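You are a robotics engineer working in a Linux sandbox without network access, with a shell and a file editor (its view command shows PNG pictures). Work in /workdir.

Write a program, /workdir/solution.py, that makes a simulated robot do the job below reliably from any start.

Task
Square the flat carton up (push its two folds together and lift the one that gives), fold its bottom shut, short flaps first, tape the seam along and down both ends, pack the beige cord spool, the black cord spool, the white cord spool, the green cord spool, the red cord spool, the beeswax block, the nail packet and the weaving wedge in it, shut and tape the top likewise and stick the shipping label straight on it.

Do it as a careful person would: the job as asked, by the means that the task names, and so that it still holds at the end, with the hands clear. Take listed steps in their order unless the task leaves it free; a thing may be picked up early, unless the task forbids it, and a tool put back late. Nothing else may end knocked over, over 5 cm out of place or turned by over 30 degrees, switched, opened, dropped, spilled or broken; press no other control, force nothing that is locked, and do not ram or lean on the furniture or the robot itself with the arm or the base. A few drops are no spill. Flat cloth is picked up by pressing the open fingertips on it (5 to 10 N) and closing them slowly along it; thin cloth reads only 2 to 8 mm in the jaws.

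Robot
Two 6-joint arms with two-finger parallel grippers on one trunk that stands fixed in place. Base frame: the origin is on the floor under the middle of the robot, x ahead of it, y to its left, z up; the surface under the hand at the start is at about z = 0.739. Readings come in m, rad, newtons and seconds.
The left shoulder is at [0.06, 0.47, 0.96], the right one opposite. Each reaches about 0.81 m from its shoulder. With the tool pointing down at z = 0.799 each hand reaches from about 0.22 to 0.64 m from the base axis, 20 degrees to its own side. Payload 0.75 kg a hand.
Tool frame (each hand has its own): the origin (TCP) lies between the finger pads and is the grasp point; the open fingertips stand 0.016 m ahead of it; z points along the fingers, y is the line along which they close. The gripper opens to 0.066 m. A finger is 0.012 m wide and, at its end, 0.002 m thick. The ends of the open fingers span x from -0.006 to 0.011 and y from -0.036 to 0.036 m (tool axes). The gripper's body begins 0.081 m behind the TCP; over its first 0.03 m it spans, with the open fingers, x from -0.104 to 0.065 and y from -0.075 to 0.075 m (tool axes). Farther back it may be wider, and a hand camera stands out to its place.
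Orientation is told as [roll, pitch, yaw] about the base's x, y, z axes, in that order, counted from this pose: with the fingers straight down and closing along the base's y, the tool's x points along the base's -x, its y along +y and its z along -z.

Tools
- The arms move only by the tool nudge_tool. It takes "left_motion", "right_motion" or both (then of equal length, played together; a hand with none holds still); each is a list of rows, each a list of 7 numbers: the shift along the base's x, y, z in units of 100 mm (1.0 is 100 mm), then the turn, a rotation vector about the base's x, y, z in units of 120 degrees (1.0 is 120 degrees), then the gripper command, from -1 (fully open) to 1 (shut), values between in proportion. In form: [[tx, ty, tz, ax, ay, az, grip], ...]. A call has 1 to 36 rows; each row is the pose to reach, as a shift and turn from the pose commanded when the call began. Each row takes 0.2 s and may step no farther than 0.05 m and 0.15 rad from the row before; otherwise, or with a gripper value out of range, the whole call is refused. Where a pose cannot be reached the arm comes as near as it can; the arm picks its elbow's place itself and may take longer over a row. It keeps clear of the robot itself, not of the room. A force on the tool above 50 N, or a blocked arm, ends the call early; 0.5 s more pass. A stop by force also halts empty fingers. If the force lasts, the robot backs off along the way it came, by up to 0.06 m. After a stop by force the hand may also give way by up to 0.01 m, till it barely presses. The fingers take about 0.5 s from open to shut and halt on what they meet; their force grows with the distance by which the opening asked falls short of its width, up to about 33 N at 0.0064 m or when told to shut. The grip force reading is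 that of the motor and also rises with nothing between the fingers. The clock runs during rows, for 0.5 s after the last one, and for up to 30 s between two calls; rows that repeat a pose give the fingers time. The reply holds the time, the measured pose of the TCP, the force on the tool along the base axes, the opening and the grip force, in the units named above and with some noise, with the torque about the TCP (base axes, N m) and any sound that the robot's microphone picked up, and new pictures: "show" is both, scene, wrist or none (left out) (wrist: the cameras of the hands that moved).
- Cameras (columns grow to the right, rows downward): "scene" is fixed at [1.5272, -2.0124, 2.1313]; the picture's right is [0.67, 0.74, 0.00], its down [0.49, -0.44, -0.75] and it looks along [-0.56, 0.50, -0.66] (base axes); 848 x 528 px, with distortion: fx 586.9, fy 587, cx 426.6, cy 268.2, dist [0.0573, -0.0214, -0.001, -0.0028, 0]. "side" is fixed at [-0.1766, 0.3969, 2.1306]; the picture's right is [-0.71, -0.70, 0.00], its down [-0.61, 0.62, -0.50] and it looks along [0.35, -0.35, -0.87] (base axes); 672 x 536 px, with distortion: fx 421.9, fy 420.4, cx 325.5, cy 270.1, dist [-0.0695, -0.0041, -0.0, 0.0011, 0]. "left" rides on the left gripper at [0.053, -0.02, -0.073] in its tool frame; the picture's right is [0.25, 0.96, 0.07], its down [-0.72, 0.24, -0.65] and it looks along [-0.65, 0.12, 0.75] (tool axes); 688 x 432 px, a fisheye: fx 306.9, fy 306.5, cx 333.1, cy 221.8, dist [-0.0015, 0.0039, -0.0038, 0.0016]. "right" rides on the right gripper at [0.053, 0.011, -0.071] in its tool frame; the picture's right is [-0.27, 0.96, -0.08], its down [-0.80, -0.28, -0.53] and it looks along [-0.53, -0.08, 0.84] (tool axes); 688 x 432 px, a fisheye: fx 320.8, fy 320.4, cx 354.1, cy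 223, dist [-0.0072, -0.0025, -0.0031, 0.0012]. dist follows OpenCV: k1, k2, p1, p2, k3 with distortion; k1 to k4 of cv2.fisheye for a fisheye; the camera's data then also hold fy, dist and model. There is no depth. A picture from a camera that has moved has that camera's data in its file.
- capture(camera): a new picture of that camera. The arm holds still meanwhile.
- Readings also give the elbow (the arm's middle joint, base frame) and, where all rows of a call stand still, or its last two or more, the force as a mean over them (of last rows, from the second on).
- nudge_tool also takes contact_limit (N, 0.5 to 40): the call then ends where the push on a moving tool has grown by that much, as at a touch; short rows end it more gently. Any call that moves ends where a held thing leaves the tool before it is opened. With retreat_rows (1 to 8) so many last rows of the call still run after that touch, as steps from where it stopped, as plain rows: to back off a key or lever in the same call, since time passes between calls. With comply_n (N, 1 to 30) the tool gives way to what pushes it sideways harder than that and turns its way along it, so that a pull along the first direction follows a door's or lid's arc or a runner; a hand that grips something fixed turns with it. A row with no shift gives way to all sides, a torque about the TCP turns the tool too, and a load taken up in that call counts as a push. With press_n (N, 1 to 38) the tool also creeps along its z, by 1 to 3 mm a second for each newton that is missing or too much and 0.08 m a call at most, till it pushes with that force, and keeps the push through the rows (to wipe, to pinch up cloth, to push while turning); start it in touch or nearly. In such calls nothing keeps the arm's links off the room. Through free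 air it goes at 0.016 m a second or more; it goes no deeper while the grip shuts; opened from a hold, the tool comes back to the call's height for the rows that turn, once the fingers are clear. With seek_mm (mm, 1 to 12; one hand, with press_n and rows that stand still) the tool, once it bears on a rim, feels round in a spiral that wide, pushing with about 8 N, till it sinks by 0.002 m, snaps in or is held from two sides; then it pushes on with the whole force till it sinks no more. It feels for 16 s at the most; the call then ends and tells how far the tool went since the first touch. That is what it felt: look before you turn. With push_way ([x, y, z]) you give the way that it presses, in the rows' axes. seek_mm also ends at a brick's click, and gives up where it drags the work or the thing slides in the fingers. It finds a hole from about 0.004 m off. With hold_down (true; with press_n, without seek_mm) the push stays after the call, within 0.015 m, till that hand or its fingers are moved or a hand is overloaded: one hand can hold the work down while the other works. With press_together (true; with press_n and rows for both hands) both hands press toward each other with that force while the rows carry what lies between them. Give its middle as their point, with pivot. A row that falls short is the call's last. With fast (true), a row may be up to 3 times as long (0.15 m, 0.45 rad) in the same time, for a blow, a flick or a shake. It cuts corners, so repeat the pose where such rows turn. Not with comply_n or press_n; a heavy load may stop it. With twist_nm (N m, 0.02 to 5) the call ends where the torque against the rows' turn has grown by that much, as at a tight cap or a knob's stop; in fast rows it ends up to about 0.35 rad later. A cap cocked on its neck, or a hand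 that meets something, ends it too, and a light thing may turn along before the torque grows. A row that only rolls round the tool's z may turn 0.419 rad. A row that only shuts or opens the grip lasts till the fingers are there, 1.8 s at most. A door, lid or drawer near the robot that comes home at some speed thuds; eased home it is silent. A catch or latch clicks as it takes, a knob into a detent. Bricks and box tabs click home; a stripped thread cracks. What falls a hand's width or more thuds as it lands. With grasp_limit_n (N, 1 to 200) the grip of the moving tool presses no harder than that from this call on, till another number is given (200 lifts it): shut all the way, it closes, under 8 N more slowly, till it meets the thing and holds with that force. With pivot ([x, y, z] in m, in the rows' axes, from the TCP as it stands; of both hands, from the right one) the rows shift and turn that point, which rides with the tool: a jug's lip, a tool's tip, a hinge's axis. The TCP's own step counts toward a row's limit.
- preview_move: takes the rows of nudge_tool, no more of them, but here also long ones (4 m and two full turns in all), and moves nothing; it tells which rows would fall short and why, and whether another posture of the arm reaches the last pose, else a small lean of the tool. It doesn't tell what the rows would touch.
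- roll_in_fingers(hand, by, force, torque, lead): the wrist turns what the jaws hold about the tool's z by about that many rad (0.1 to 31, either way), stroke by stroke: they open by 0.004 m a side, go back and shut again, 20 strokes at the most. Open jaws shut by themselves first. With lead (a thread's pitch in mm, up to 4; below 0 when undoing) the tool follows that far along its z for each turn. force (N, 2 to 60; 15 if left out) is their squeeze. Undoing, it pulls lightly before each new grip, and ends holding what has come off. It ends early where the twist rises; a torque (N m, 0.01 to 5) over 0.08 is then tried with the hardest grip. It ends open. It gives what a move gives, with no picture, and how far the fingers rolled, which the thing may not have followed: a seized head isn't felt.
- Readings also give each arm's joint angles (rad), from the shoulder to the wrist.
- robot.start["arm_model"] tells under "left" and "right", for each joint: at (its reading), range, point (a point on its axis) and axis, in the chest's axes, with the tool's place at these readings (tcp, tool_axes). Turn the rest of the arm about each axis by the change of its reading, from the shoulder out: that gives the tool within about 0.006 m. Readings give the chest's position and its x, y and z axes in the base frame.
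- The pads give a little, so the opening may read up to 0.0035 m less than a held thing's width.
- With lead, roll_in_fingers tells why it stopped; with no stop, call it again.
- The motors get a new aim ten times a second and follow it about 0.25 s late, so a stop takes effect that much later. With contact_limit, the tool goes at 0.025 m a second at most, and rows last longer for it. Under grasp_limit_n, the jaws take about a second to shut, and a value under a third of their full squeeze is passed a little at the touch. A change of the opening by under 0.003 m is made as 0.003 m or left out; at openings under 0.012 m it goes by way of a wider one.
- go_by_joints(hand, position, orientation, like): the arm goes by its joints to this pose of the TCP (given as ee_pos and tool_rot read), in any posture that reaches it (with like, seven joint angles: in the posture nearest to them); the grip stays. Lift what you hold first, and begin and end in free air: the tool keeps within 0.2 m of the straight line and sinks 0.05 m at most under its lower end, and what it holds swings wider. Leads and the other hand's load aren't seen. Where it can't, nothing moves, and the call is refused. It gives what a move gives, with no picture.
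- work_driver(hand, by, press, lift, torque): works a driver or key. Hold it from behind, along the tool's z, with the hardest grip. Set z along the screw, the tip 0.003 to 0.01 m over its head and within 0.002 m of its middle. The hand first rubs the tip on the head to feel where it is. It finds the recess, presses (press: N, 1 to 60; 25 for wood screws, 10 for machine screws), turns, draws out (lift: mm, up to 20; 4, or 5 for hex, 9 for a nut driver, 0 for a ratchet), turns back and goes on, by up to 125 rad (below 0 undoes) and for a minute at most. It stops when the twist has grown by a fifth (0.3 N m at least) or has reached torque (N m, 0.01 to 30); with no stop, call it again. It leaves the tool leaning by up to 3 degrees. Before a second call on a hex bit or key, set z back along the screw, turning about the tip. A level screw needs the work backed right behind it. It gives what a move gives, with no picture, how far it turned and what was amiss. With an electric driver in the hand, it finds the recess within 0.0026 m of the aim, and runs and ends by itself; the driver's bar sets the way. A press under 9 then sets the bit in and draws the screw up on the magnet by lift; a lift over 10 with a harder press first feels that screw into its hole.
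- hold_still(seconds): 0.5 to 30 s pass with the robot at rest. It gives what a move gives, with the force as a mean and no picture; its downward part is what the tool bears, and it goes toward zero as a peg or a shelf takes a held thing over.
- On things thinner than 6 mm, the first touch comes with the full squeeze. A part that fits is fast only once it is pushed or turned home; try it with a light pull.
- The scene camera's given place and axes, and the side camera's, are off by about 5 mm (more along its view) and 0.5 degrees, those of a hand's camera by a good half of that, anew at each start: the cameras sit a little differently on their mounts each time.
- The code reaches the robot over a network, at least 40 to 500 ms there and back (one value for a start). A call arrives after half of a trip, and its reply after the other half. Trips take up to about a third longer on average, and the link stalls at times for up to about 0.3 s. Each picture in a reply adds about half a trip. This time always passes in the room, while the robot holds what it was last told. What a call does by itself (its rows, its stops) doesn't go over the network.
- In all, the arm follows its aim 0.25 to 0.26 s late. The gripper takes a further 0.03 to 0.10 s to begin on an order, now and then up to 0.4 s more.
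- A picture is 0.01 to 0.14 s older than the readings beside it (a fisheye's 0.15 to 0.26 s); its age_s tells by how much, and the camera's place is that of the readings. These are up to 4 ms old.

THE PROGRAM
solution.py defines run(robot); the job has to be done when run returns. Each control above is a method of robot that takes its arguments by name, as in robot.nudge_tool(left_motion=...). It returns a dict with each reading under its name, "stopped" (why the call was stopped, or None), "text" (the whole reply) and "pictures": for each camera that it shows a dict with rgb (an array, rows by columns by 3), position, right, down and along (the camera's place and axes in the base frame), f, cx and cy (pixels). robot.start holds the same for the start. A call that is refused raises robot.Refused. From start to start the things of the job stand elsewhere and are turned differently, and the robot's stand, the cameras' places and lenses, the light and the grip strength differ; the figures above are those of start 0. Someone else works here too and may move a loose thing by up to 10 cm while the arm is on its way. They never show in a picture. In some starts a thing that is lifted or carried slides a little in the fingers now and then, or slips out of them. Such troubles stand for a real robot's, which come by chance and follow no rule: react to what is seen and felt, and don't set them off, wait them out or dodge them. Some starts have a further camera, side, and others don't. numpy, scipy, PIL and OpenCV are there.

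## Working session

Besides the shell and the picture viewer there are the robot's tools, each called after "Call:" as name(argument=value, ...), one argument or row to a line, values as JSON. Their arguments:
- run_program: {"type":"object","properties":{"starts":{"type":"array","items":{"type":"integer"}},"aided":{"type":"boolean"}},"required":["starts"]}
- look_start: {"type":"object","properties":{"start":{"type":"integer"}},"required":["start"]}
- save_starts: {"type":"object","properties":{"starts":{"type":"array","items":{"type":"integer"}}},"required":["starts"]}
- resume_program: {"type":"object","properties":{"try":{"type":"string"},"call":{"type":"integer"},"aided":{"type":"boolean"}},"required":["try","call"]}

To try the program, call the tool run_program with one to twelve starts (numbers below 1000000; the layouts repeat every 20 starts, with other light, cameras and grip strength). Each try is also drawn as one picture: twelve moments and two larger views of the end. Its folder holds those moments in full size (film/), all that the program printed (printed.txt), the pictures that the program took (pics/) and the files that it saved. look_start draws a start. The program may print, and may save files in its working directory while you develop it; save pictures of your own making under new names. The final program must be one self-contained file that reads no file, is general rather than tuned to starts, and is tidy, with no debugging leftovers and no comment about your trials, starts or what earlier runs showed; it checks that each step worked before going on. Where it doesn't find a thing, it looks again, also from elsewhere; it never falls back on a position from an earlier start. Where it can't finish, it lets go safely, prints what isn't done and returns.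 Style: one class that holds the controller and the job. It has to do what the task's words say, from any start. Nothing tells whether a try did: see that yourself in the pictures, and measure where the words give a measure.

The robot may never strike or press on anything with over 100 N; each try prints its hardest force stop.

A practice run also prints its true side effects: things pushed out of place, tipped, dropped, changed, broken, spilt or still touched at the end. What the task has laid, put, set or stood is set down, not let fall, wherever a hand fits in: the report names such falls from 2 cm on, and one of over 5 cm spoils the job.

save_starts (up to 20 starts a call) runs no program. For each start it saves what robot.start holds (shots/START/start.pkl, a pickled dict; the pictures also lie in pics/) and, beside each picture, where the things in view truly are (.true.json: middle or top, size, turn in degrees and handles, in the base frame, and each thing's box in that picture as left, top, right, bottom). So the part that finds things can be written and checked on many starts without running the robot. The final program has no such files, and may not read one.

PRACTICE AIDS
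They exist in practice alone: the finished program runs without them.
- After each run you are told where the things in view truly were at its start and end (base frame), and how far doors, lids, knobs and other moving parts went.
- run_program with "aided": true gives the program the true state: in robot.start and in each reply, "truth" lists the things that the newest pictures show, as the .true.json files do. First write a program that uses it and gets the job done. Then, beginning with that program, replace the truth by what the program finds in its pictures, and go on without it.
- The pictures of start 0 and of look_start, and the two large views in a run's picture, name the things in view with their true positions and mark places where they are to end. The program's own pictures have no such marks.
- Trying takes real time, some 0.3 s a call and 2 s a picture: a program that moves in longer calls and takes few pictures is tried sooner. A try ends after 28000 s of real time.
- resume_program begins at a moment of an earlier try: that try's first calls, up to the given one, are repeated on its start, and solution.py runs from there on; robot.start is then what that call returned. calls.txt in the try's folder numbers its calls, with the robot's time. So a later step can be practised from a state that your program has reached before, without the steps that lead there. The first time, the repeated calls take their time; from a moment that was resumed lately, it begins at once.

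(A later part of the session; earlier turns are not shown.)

Call:
run_program(
  starts=[0],
  aided=true,
)

```text
start 0: the program ran to its end; ended at 29 s after 21 calls; force stops 0; side effects: none; picture: runs/002_start0/film.png
truly, at the start (base frame, m): flat carton middle [0.435, 0.1, 0.741], turned -93.0 degrees; beige cord spool middle [0.423, 0.411, 0.761], turned -72.0 degrees; flat carton inside top [0.39, 0.102, 0.828], turned -93.0 degrees; black cord spool middle [0.318, 0.325, 0.761], turned -52.0 degrees; white cord spool middle [0.34, 0.416, 0.761], turned 34.0 degrees; green cord spool middle [0.618, 0.433, 0.761], turned 58.0 degrees; red cord spool middle [0.554, 0.403, 0.761], turned 98.0 degrees; beeswax block middle [0.501, 0.32, 0.751], turned -81.0 degrees; nail packet middle [0.411, 0.338, 0.755], turned -13.0 degrees; weaving wedge middle [0.619, 0.325, 0.749], turned -83.0 degrees; shipping label middle [0.565, -0.292, 0.814], turned -93.0 degrees; flat carton back bottom flap middle [0.332, -0.065, 0.751], turned to 0.0 degrees (shut 90.0, open 0.0); flat carton front bottom flap middle [0.341, 0.105, 0.741], turned to 0.0 degrees (shut 90.0, open 0.0); flat carton left bottom flap middle [0.347, 0.14, 0.748], turned to 0.0 degrees (shut 90.0, open 0.0); flat carton back wall middle [0.426, -0.07, 0.751], turned to 178.0 degrees (shut 90.0, open 0.0); flat carton left wall middle [0.436, 0.135, 0.748], turned to 2.0 degrees (shut 90.0, open 0.0)
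truly, at the end (base frame, m): beige cord spool middle [0.423, 0.411, 0.761], turned -72.0 degrees; flat carton inside top [0.39, 0.102, 0.828], turned -93.0 degrees; black cord spool middle [0.318, 0.325, 0.761], turned -52.0 degrees; white cord spool middle [0.34, 0.416, 0.761], turned 34.0 degrees; green cord spool middle [0.618, 0.433, 0.761], turned 58.0 degrees; red cord spool middle [0.554, 0.403, 0.761], turned 98.0 degrees; beeswax block middle [0.501, 0.32, 0.751], turned -81.0 degrees; nail packet middle [0.411, 0.338, 0.755], turned -13.0 degrees; weaving wedge middle [0.619, 0.325, 0.749], turned -83.0 degrees; shipping label middle [0.565, -0.292, 0.814], turned -93.0 degrees; flat carton right wall middle [0.424, -0.105, 0.744], turned to 2.0 degrees (shut 90.0, open 0.0); flat carton back wall middle [0.426, -0.07, 0.751], turned to 178.0 degrees (shut 90.0, open 0.0); flat carton right bottom flap middle [0.334, -0.1, 0.744], turned to -0.0 degrees (shut 90.0, open 0.0); flat carton back bottom flap middle [0.332, -0.065, 0.751], turned to 0.0 degrees (shut 90.0, open 0.0); flat carton back top flap middle [0.52, -0.075, 0.751], turned to 0.0 degrees (shut 90.0, open 0.0); label feeder middle [0.591, -0.294, 0.777], turned -93.0 degrees
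truly, parts that move: flat carton back bottom flap turns from 90 (shut) to 0 (open) degrees: 0 at the start, 0 to 0 on the way, 0 at the end; flat carton front bottom flap turns from 90 (shut) to 0 (open) degrees: 0 at the start, 0 to 0 on the way, 0 at the end; flat carton left bottom flap turns from 90 (shut) to 0 (open) degrees: 0 at the start, 0 to 0 on the way, 0 at the end; flat carton back wall turns from 90 (shut) to 0 (open) degrees: 178 at the start, 178 to 178 on the way, 178 at the end; flat carton left wall turns from 90 (shut) to 0 (open) degrees: 2 at the start, 2 to 2 on the way, 2 at the end; flat carton left top flap turns from 90 (shut) to 0 (open) degrees: 0 at the start, 0 to 0 on the way, 0 at the end; flat carton front top flap turns from 90 (shut) to 0 (open) degrees: 0 at the start, 0 to 0 on the way, 0 at the end; flat carton back top flap turns from 90 (shut) to 0 (open) degrees: 0 at the start, 0 to 0 on the way, 0 at the end
, 'foot_top_z': [0.739, 0.784]}, {'name': 'flat carton inside', 'top': [0.39, 0.102, 0.828], 'size': [0.228, 0.158], 'yaw': -93.0}, {'name': 'black cord spool', 'centre': [0.318, 0.325, 0.761], 'size': [0.054, 0.054, 0.045], 'yaw': -52.0, 'tilt': 0, 'foot_top_z': [0.739, 0.784]}, {'name': 'white cord spool', 'centre': [0.34, 0.416, 0.761], 'size': [0.054, 0.054, 0.045], 'yaw': 34.0, 'tilt': 0, 'foot_top_z': [0.739, 0.784]}, {'name': 'green cord spool', 'centre': [0.618, 0.433, 0.761], 'size': [0.054, 0.054, 0.045], 'yaw': 58.0, 'tilt': 0, 'foot_top_z': [0.739, 0.784]}, {'name': 'red cord spool', 'centre': [0.554, 0.403, 0.761], 'size': [0.054, 0.054, 0.045], 'yaw': 98.0, 'tilt': 0, 'foot_top_z': [0.739, 0.784]}, {'name': 'beeswax block', 'centre': [0.501, 0.32, 0.751], 'size': [0.056, 0.033, 0.024], 'yaw': -81.0, 'tilt':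 0, 'foot_top_z': [0.739, 0.763]}, {'name': 'nail packet', 'centre': [0.411, 0.338, 0.755], 'size': [0.072, 0.043, 0.031], 'yaw': -13.0, 'tilt': 0, 'foot_top_z': [0.739, 0.771]}, {'name': 'weaving wedge', 'centre': [0.619, 0.325, 0.749], 'size': [0.094, 0.029, 0.02], 'yaw': -83.0, 'tilt': 0, 'foot_top_z': [0.739, 0.759]}, {'name': 'shipping label', 'centre': [0.565, -0.292, 0.814], 'size': [0.076, 0.114, 0.0], 'yaw': -93.0, 'tilt': 0, 'foot_top_z': [0.814, 0.815]}, {'name': 'flat carton right wall', 'centre': [0.424, -0.105, 0.744], 'moves': 'turns', 'axis': [-1.0, 0.05, 0.0], 'pivot': [0.428, -0.02, 0.743], 'now': 2.0, 'shut_open': [90.0, 0.0]}, {'name': 'flat carton back wall', 'centre': [0.426, -0.07, 0.751], 'moves': 'turns', 'axis': [-1.0, 0.05, 0.0], 'pivot': [0.42, -0.19, 0.749], 'now': 178.0, 'shut_open': [90.0, 0.0]}, {'name': 'flat carton right top flap', 'centre': [0.514, -0.109, 0.744], 'handles': [[0.549, -0.111, 0.744]], 'moves': 'turns', 'axis': [-0.05, -1.0, 0.03], 'pivot': [0.471, -0.107, 0.744], 'now': -0.0, 'shut_open': [90.0, 0.0]}, {'name': 'flat carton back bottom flap', 'centre': [0.332, -0.065, 0.751], 'handles': [[0.295, -0.102, 0.751]], 'moves': 'turns', 'axis': [-0.05, -1.0, 0.0], 'pivot': [0.375, -0.067, 0.751], 'now': 0.0, 'shut_open': [90.0, 0.0]}, {'name': 'flat carton back top flap', 'centre': [0.52, -0.075, 0.751], 'handles': [[0.554, -0.076, 0.751]], 'moves': 'turns', 'axis': [0.05, 1.0, 0.0], 'pivot': [0.476, -0.072, 0.751], 'now': 0.0, 'shut_open': [90.0, 0.0]}, {'name': 'label feeder', 'centre': [0.591, -0.294, 0.777], 'size': [0.12, 0.118, 0.075], 'yaw': -93.0, 'tilt': 0, 'foot_top_z': [0.739, 0.814]}]
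```

```bash
cd /workdir; ls runs/002_start0 runs/002_start0/*/; cut -c1-400 runs/002_start0/printed.txt; cat runs/002_start0/calls.txt | cut -c1-200; cat > dev/mont.py <<'E'
import sys,cv2,numpy as np
out=sys.argv[1]; cols=int(sys.argv[2]); sc=float(sys.argv[3]); fs=sys.argv[4:]
ims=[]
for f in fs:
    crop=None
    if ':' in f: f,c=f.split(':'); crop=list(map(int,c.split(',')))
    im=cv2.imread(f)
    if crop: im=im[crop[1]:crop[3],crop[0]:crop[2]]
    im=cv2.resize(im,None,fx=sc,fy=sc,interpolation=cv2.INTER_CUBIC if sc>1 else cv2.INTER_AREA)
    cv2.putText(im,f.split('/')[-1][:-4],(3,13),0,.45,(0,255,255),1); ims.append(im)
H=max(i.shape[0] for i in ims);W=max(i.shape[1] for i in ims)
R=-(-len(ims)//cols); M=np.zeros((R*H,cols*W,3),np.uint8)
for k,i in enumerate(ims): M[k//cols*H:k//cols*H+i.shape[0],k%cols*W:k%cols*W+i.shape[1]]=i
cv2.imwrite(out,M)
E
python3 dev/mont.py pics/a.png 2 1 $(ls runs/002_start0/pics/*.png | tail -12 | head -6);python3 dev/mont.py pics/b.png 2 1 $(ls runs/002_start0/pics/*.png | tail -6)
```

```text
runs/002_start0:
calls.txt
film
film.png
pics
printed.txt
solution.py

runs/002_start0/film/:
00_0s.png
01_0s.png
02_5s.png
03_5s.png
04_12s.png
05_12s.png
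06_18s.png
07_18s.png
08_25s.png
09_25s.png
10_29s.png
11_29s.png

runs/002_start0/pics/:
000_left.json
000_left.png
000_right.json
000_right.png
000_scene.json
000_scene.png
000_side.json
000_side.png
002_left.json
002_left.png
004_left.json
004_left.png
006_right.json
006_right.png
008_left.json
008_left.png
009_right.json
009_right.png
012_right.json
012_right.png
014_right.json
014_right.png
018_right.json
018_right.png
022_left.json
022_left.png
024_left.json
024_left.png
025_side.json
025_side.png
/workdir/runs/002_start0 ['.link', 'solution.py', 'printed.txt', 'pics'] ['Refused', 'start']
left t 1.8 cmd [0.45 0.25 1.  ] err [-3.4  2.  -2.5] [0.1373 0.7825 0.0878] F [-3.5, 2.3, -0.4] q [0.623, -0.01, 0.0, 1.913, -0.375, 0.726, 0.667] None
right t 1.8 cmd [ 0.35 -0.15  1.  ] err [ 2.3  0.9 -2. ] [-0.4573  0.5166 -0.2271] F [4.7, 6.3, 1.7] q [0.831, 0.274, 0.0, 1.414, 0.002, 1.468, 0.834] None
time: 1.8
left_ee_pos: [0.4466, 0.252, 0.9975]
left_tool_rot: [0.0, -0.597, -0.173]
left_wrist_force: [-3.5, 2.3, -0.4]
left_ft_torque: [0.08, 0.1, 0.08]
left_finger_gap: 0.0661
left_finger_force: 0.1
left_joint angles: [0.623, -0.01, 0.0, 1.913, -0.375, 0.726, 0.667]
left_elbow: [0.1059, 0.4369, 1.261]
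right_ee_pos: [0.3523, -0.1491, 0.998]
right_tool_rot: [-0.008, 0.009, -0.004]
right_wrist_force: [4.7, 6.3, 1.7]
right_ft_torque: [-0.17, 0.06, -0.02]
right_finger_gap: 0.0661
right_finger_force: 0.0
right_joint angles: [0.831, 0.274, 0.0, 1.414, 0.002, 1.468, 0.834]
right_elbow: [0.1529, -0.368, 1.2331]
left joints allow a turn about the tool's z of: [3.665, -2.269]
right joints allow a turn about the tool's z of: [2.094, -3.84]
chest position: [-0.0001, 0.0001, 0.9599]
chest axes: [[1.0, 0.0, 0.0], [0.0, 1.0, 0.0], [0.0, 0.0, 1.0]]
dict_keys(['stopped', 'text', 'taken', 'truth', 'pictures'])
taken
left t 4.9 cmd [0.62 0.22 0.92] err [-2.1  1.6 -7.7] [ 0.1743  0.4112 -0.1417] F [-7.0, 2.3, -1.1] q [0.464, 0.637, 0.0, 1.201, -0.195, 0.815, 0.386] None
right t 4.9 cmd [ 0.33 -0.4   0.98] err [-1.   3.9  3.4] [ 0.9591  0.3123 -0.2863] F [4.6, 0.2, 0.1] q [0.227, -0.115, 0.0, 1.972, 0.059, 1.456, 0.216] None
left t 8.2 cmd [0.62 0.05 0.92] err [-2.8 29.7 -8.7] [ 0.0864  0.485  -0.1986] F [-3.0, 2.5, 1.1] q [0.681, 1.143, 0.0, 0.243, -0.248, 1.306, 0.511] None
right t 8.2 cmd [ 0.38 -0.4   0.88] err [-5.8  1.4  7.2] [ 0.8306  0.0947 -0.5027] F [-5.4, -0.1, -0.1] q [0.169, 0.318, 0.0, 1.81, 0.087, 1.447, 0.143] None
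left t 12.3 cmd [0.4  0.25 1.  ] err [ 2.4 27.6 -9. ] [ 0.6303 -0.0006 -0.1146] F [6.0, -3.2, 0.2] q [0.517, 0.136, 0.0, 1.632, -0.009, 1.381, 0.517] None
right t 12.3 cmd [ 0.47 -0.4   0.88] err [-4.5  1.4  5.6] [ 0.9856  0.3237 -0.5775] F [-6.8, -1.8, -0.1] q [0.136, 0.59, 0.0, 1.356, 0.079, 1.632, 0.129] None
right t 14.6 cmd [ 0.5  -0.29  0.88] err [-4.1  1.8  4.7] [ 0.9571  0.7157 -0.0032] F [-2.0, -0.4, 0.2] q [0.361, 0.607, 0.0, 1.274, 0.082, 1.431, 0.339] None
right t 17.1 cmd [ 0.42 -0.26  0.88] err [-2.3 -0.2 -0.8] [0.4865 1.2643 0.171 ] F [5.1, 3.2, -1.3] q [0.616, 0.194, 0.0, 1.998, -0.283, 0.696, 0.81] None
right t 18.4 cmd [ 0.44 -0.26  0.82] err [ 2.5  0.1 10.9] [ 1.0297 -0.1894 -0.364 ] F [0.5, 0.7, 1.8] q [0.66, 0.314, 0.0, 2.145, -1.141, 0.387, 1.689] None
right t 21.5 cmd [ 0.35 -0.4   1.05] err [ 0.1 -0.9  1.6] [ 0.6312  0.9161 -0.1196] F [0.7, -0.2, -2.5] q [0.225, -0.192, 0.0, 1.812, 0.014, 1.536, 0.225] None
left t 24.7 cmd [ 0.42 -0.1   0.9 ] err [-0.7 34.4 -6.6] [ 0.5131  0.6529 -0.2838] F [-5.7, 7.2, -0.4] q [0.918, 0.817, 0.0, 0.937, 0.248, 0.929, -0.496] None
left t 27.4 cmd [ 0.42 -0.2   0.83] err [-3.2 34.9 -7.6] [ 0.5023  0.4288 -0.4542] F [-8.0, 10.9, 1.7] q [0.998, 1.176, 0.0, 0.579, 0.365, 0.672, -0.52] None
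[{'name': 'beige cord spool', 'centre': [0.423, 0.411, 0.761], 'size': [0.054, 0.054, 0.045], 'yaw': -72.0, 'tilt': 0, 'foot_top_z': [0.739, 0.784]}, {'name': 'flat carton inside', 'top': [0.39, 0.102, 0.828], 'size': [0.228, 0.158], 'yaw': -93.0}, {'name': 'black cord spool', 'centre': [0.318, 0.325, 0.761], 'size': [0.054, 0.054, 0.045], 'yaw': -52.0, 'tilt': 0, 'foot_top_z': [0.739, 0.784]}, {'
1 1.8 s nudge_tool
2 2.4 s capture
3 4.9 s nudge_tool
4 5.4 s capture
5 6.0 s capture
6 8.2 s nudge_tool
7 8.7 s capture
8 9.2 s capture
9 12.3 s nudge_tool
10 12.7 s capture
11 14.6 s nudge_tool
12 15.0 s capture
13 17.1 s nudge_tool
14 18.4 s nudge_tool
15 18.8 s capture
16 21.5 s nudge_tool
17 24.7 s nudge_tool
18 25.2 s capture
19 27.4 s nudge_tool
20 27.8 s capture
21 28.4 s capture
```

View /workdir/pics/a.png

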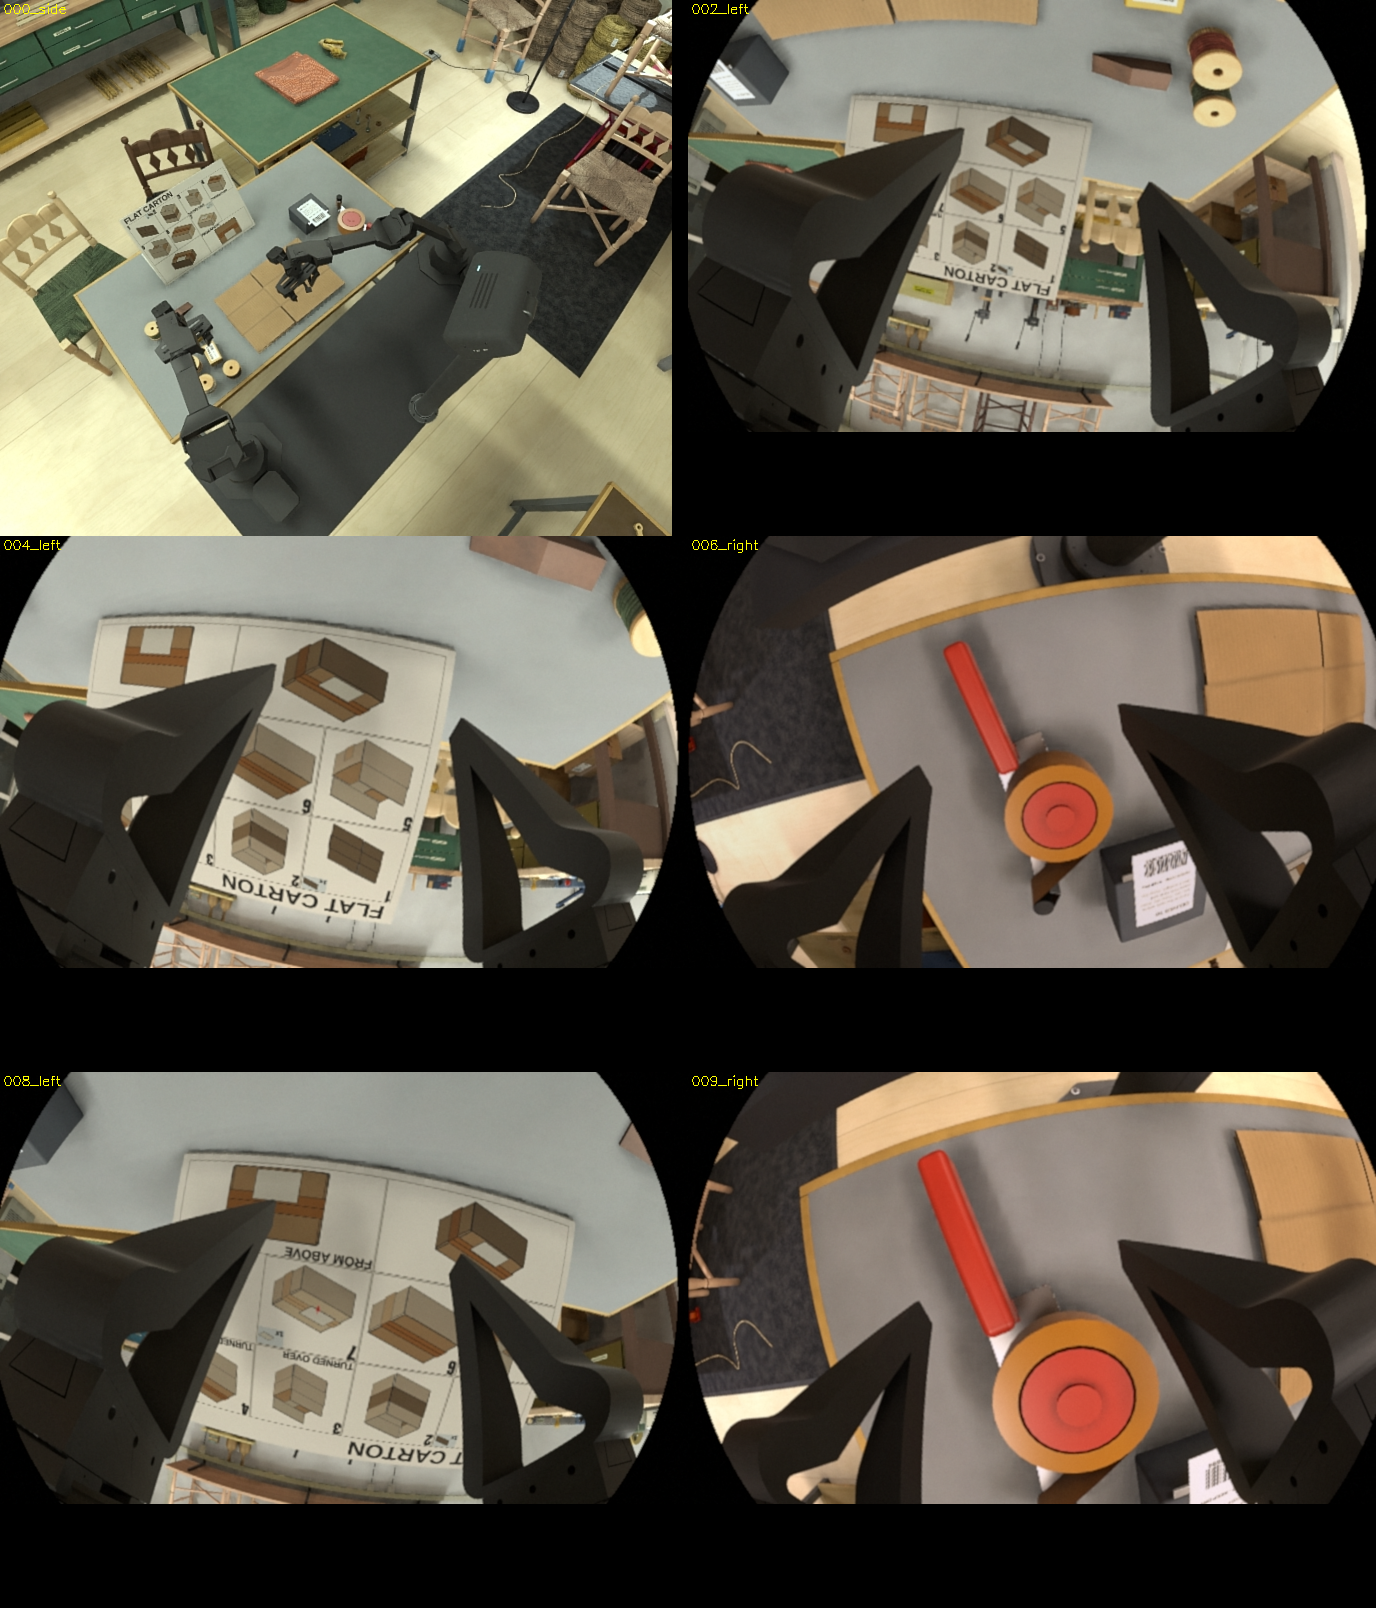

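View /workdir/pics/b.png

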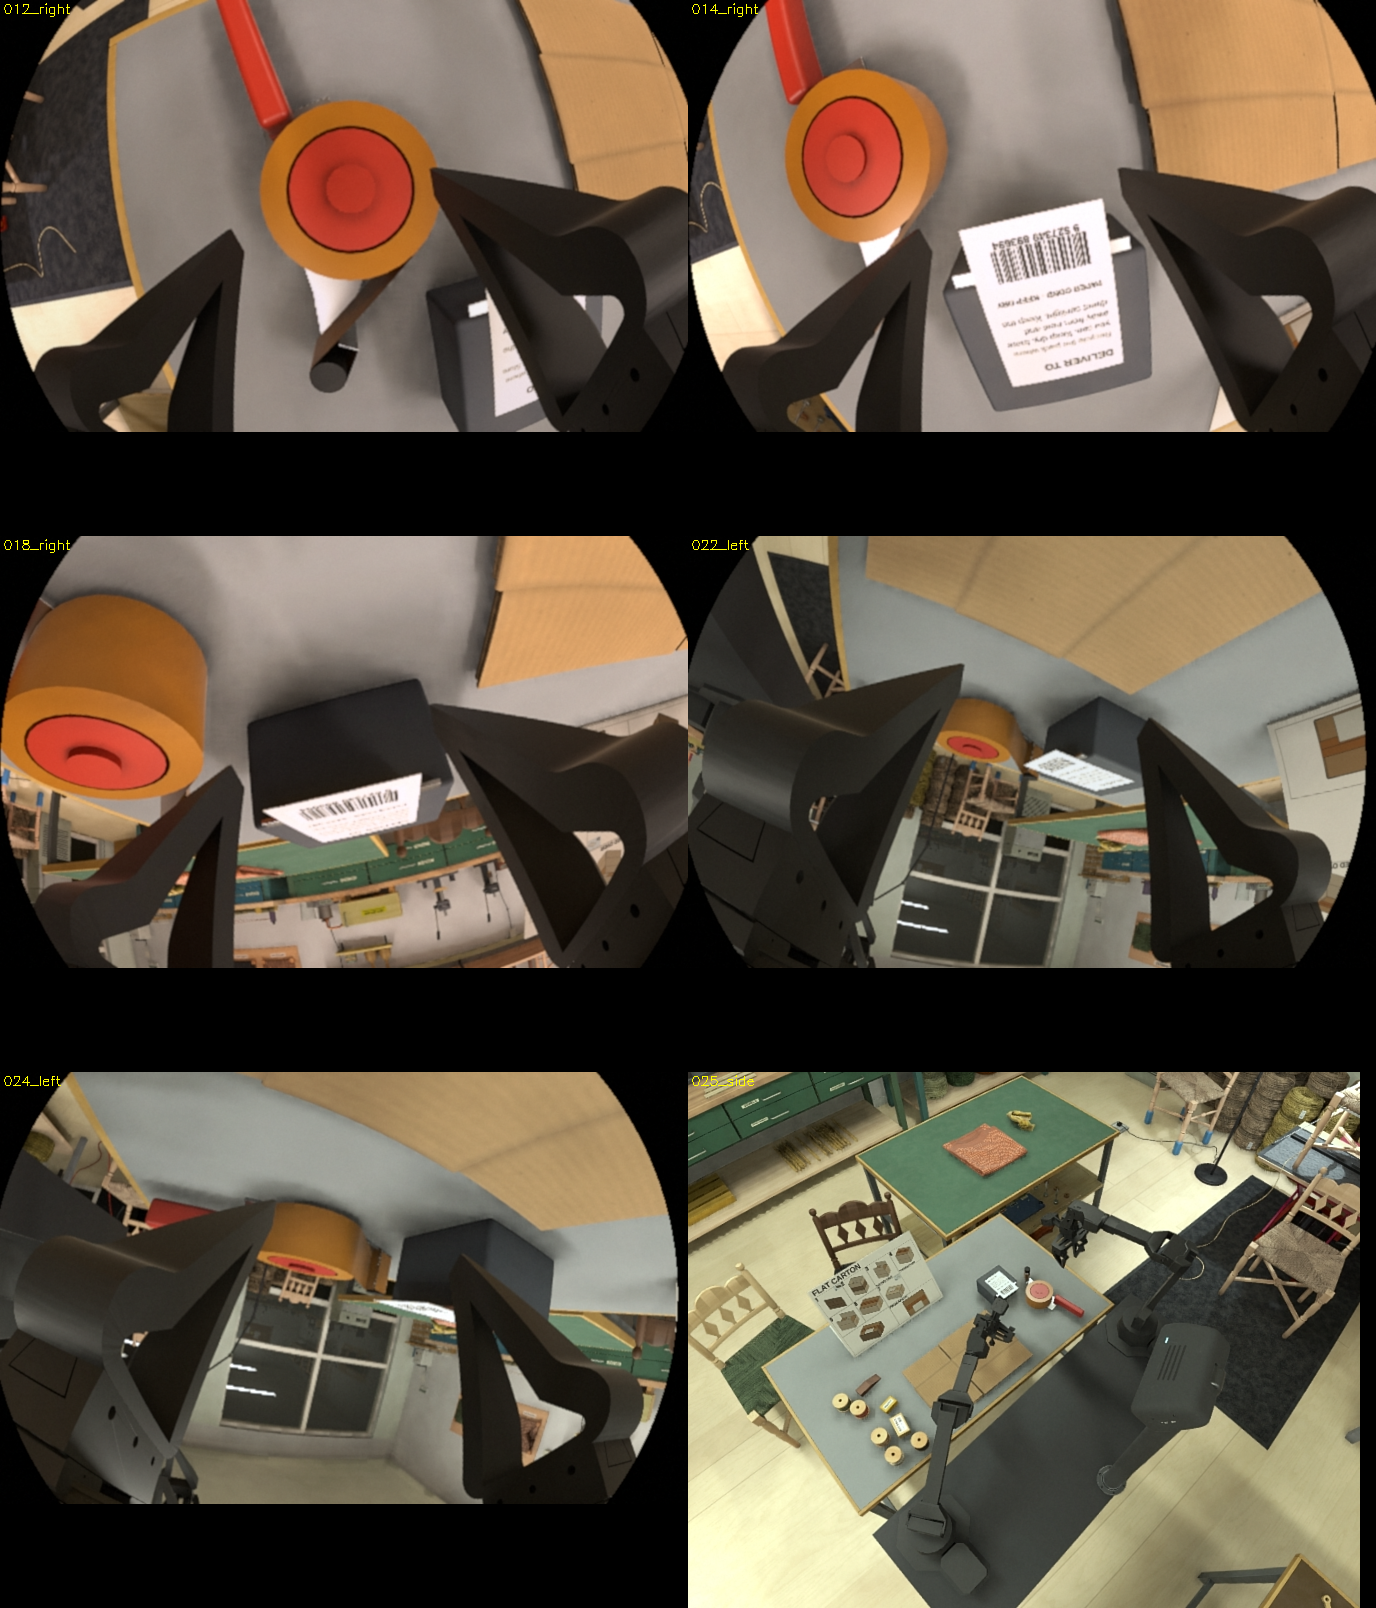

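View /workdir/runs/002_start0/film.png

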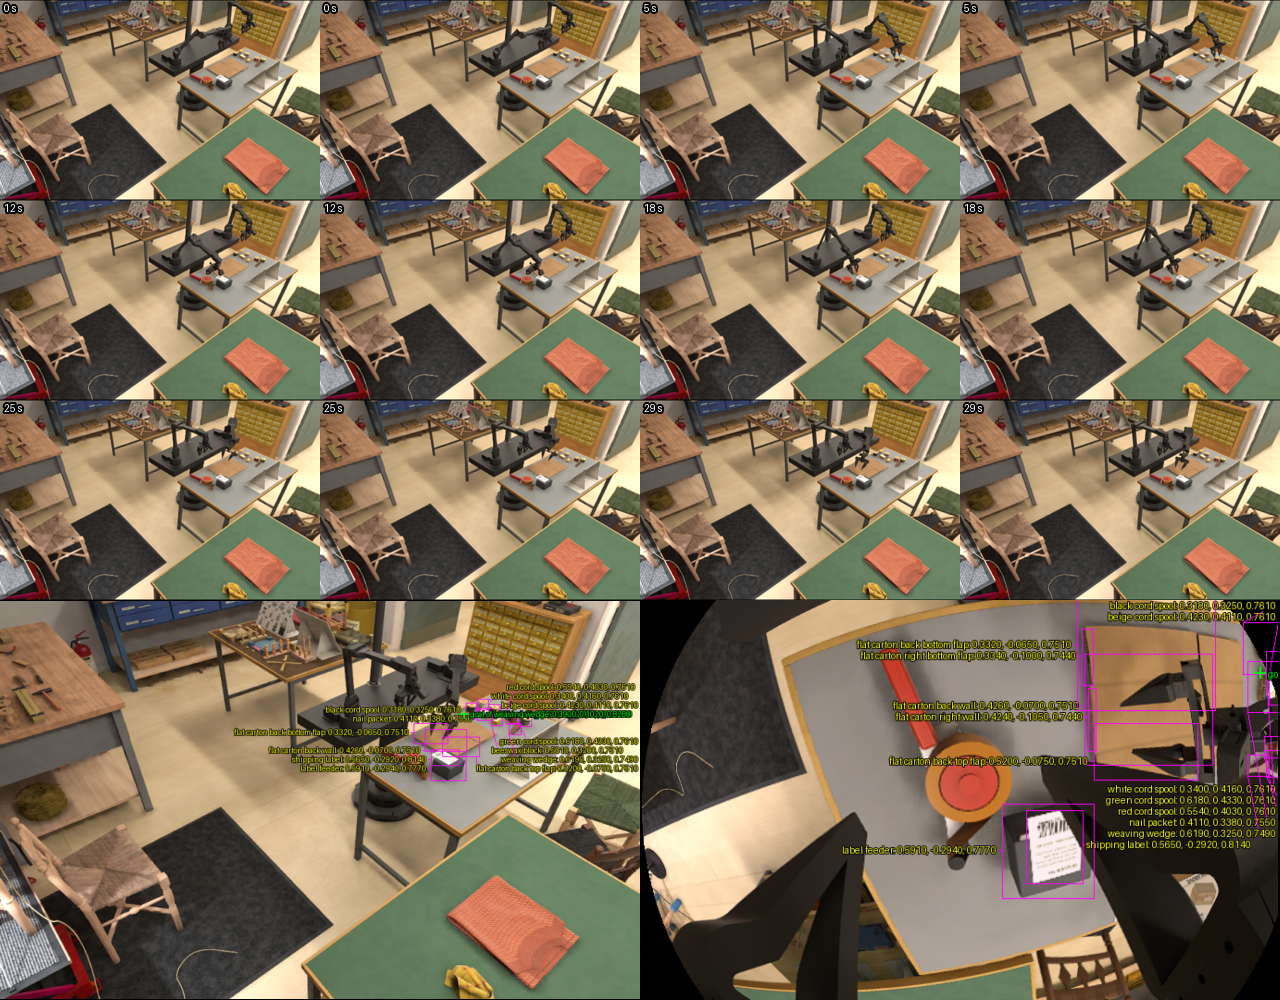

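```bash
cd /workdir; P=runs/002_start0/pics; python3 dev/mont.py pics/a.png 3 2.2 $P/012_right.png:220,40,460,420 $P/009_right.png:220,60,480,432 $P/006_right.png:240,90,440,400; python3 dev/mont.py pics/c.png 2 3 $P/024_left.png:130,100,420,240 $P/012_right.png:270,260,420,410;  python3 - <<'E'
import cv2,numpy as np
a=cv2.imread('/workdir/runs/002_start0/pics/008_left.png')[70:420,160:580][::-1,::-1]
b=cv2.imread('/workdir/runs/002_start0/pics/004_left.png')[70:420,80:460][::-1,::-1]
cv2.imwrite('/workdir/pics/b.png',cv2.resize(np.hstack([b,a]),None,fx=1.8,fy=1.8,interpolation=cv2.INTER_CUBIC))
E
```

```text
(no output)
```

View /workdir/pics/a.png

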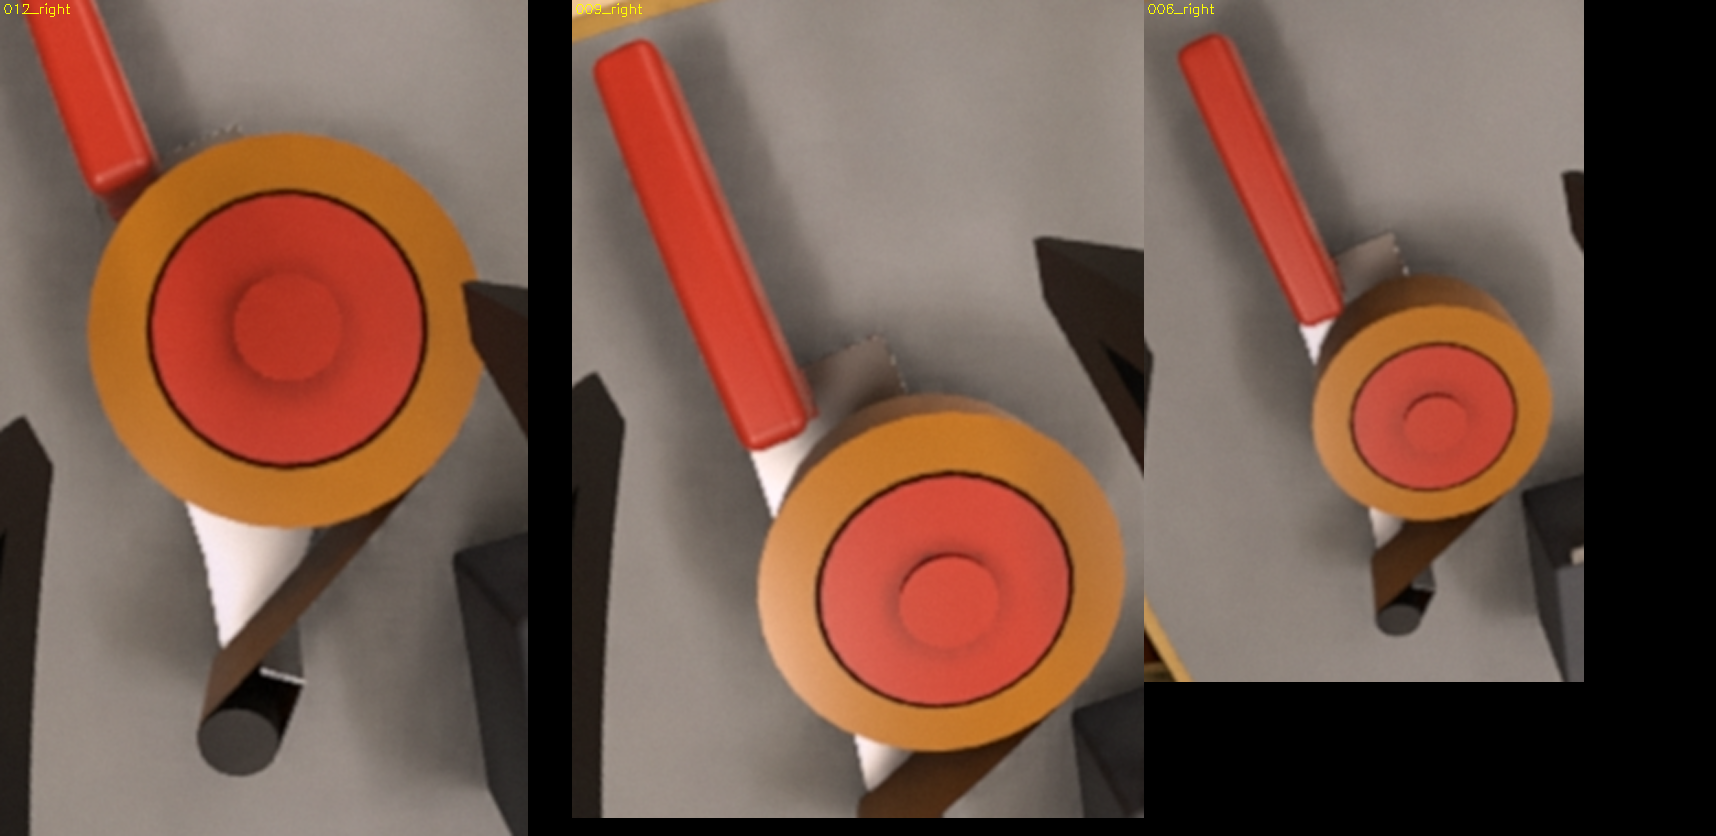

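View /workdir/pics/c.png

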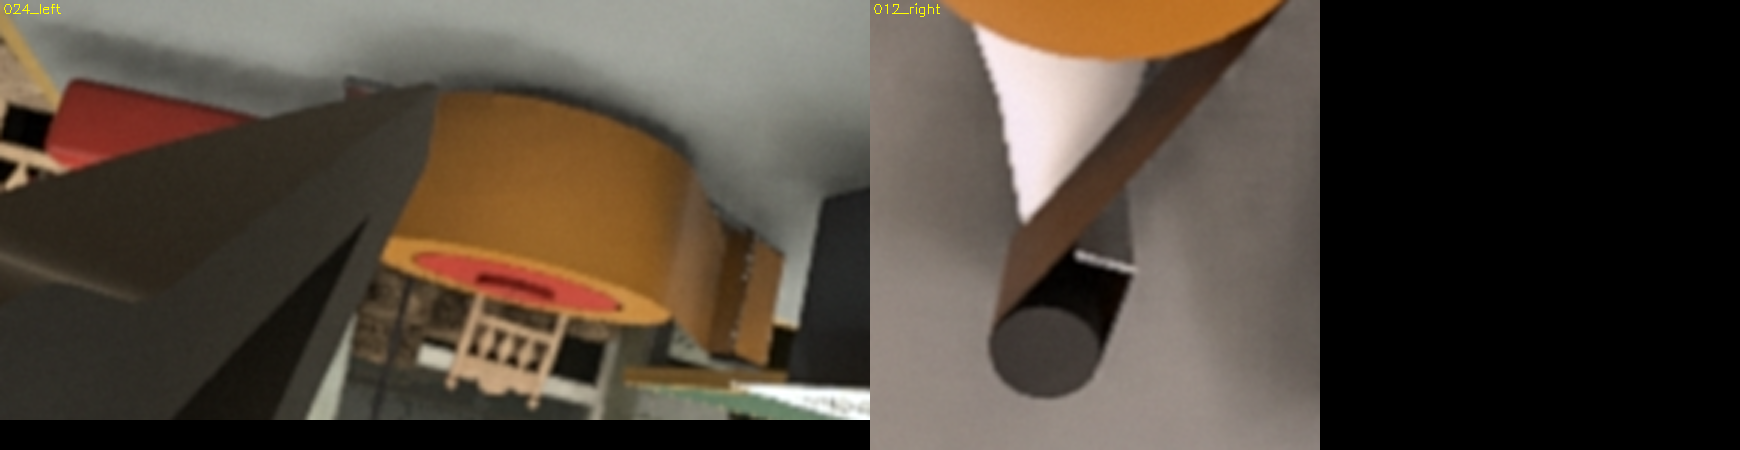

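View /workdir/pics/b.png

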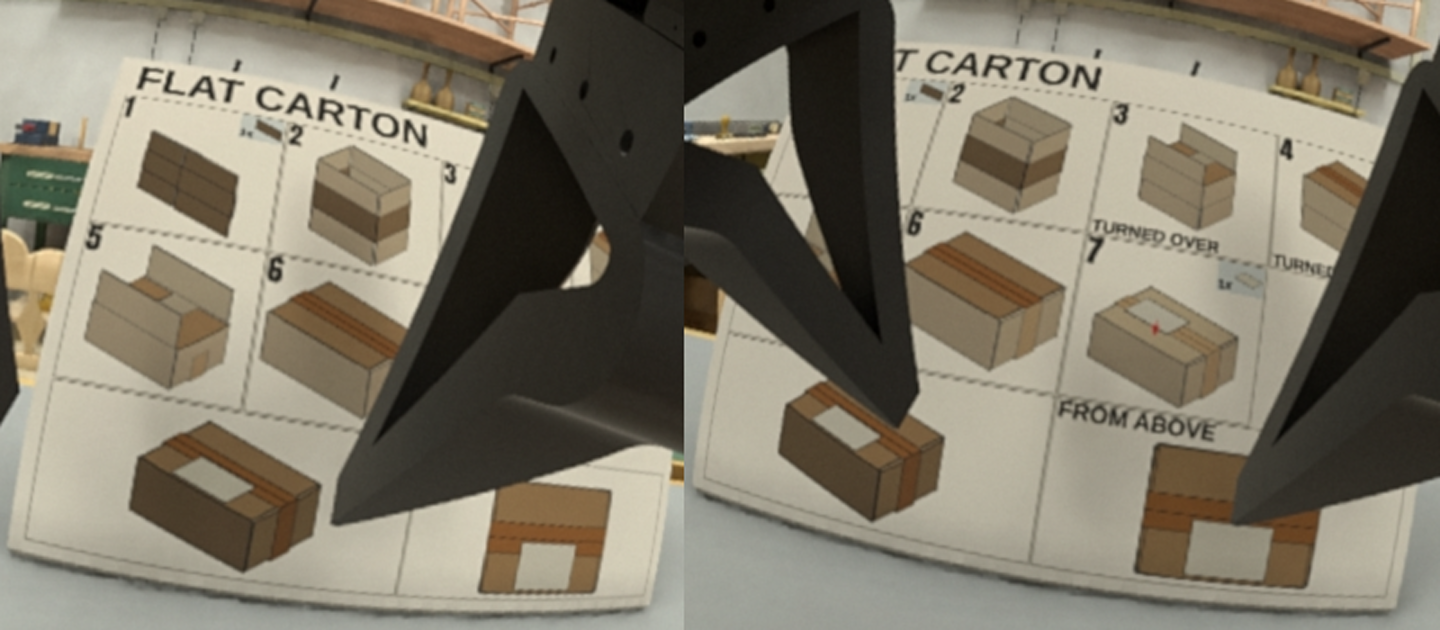

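```bash
cd /workdir
cat > dev/cam0.py <<'E'
import numpy as np,cv2,json,glob,pickle
from scipy.spatial.transform import Rotation as Rot
def proj(p,X,pos=None,R=None):
    R=np.array([p['right'],p['down'],p['along']]).T if R is None else R
    c=(np.atleast_2d(X)-(p['position'] if pos is None else pos))@R
    d=p['dist']
    if p['model']=='fisheye':
        r=np.hypot(c[:,0],c[:,1])+1e-12; t=np.arctan2(r,c[:,2]); td=t*(1+d[0]*t**2+d[1]*t**4+d[2]*t**6+d[3]*t**8)
        x,y=c[:,0]/r*td,c[:,1]/r*td
    else:
        a,b=c[:,0]/c[:,2],c[:,1]/c[:,2]; r2=a*a+b*b; k=1+d[0]*r2+d[1]*r2**2+d[4]*r2**3
        x=a*k+2*d[2]*a*b+d[3]*(r2+2*a*a); y=b*k+d[2]*(r2+2*b*b)+2*d[3]*a*b
    return np.stack([p['f']*x+p['cx'],p['fy']*y+p['cy']],1)
def truth(i):
    T={}
    for f in glob.glob(f'/workdir/shots/{i}/pics/*.true.json'):
        for t in json.load(open(f))['things']: T[t['name']]=t
    return T
E
python3 - <<'E'
import sys; sys.path.insert(0,'dev')
from cam0 import *
ims=[]
for i in range(6):
    s=pickle.load(open(f'shots/{i}/start.pkl','rb')); T=truth(i)
    c=np.array(T['flat carton']['centre']); b=np.array(T['flat carton back wall']['pivot'])
    v=(c-b);v[2]=0;v/=np.linalg.norm(v); u=np.array([v[1],-v[0],0])
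    h='right' if i<4 else 'left'
    p=s['pictures'][h]; im=p['rgb'][:,:,::-1].copy()
    P=[c+u*a+v*bb+[0,0,.011] for a,bb in[(-.136,.12),(.136,.12),(.136,-.29),(-.136,-.29),(-.136,.12)]]
    for a,bb in zip(P,P[1:]):
        cv2.polylines(im,[proj(p,np.linspace(a,bb,20)).astype(np.int32)],False,(0,255,0),1)
    for n,t in T.items():
        if 'spool' in n:
            q=proj(p,t['centre'][:2]+[t['foot_top_z'][1]])[0]; cv2.circle(im,tuple(q.astype(int)),3,(0,0,255),-1)
    R=Rot.from_euler('xyz',s[h+'_tool_rot']).as_matrix()@np.diag([-1,1,-1.])
    for sy in(-1,1):
        for x in(-.006,.011):
            q=proj(p,s[h+'_ee_pos']+R@[x,sy*.033,.016])[0]; cv2.circle(im,tuple(q.astype(int)),2,(255,255,0),-1)
    ims.append(im)
cv2.imwrite('pics/a.png',np.vstack([np.hstack(ims[i:i+2]) for i in (0,2,4)]))
E
```

```text
(no output)
```

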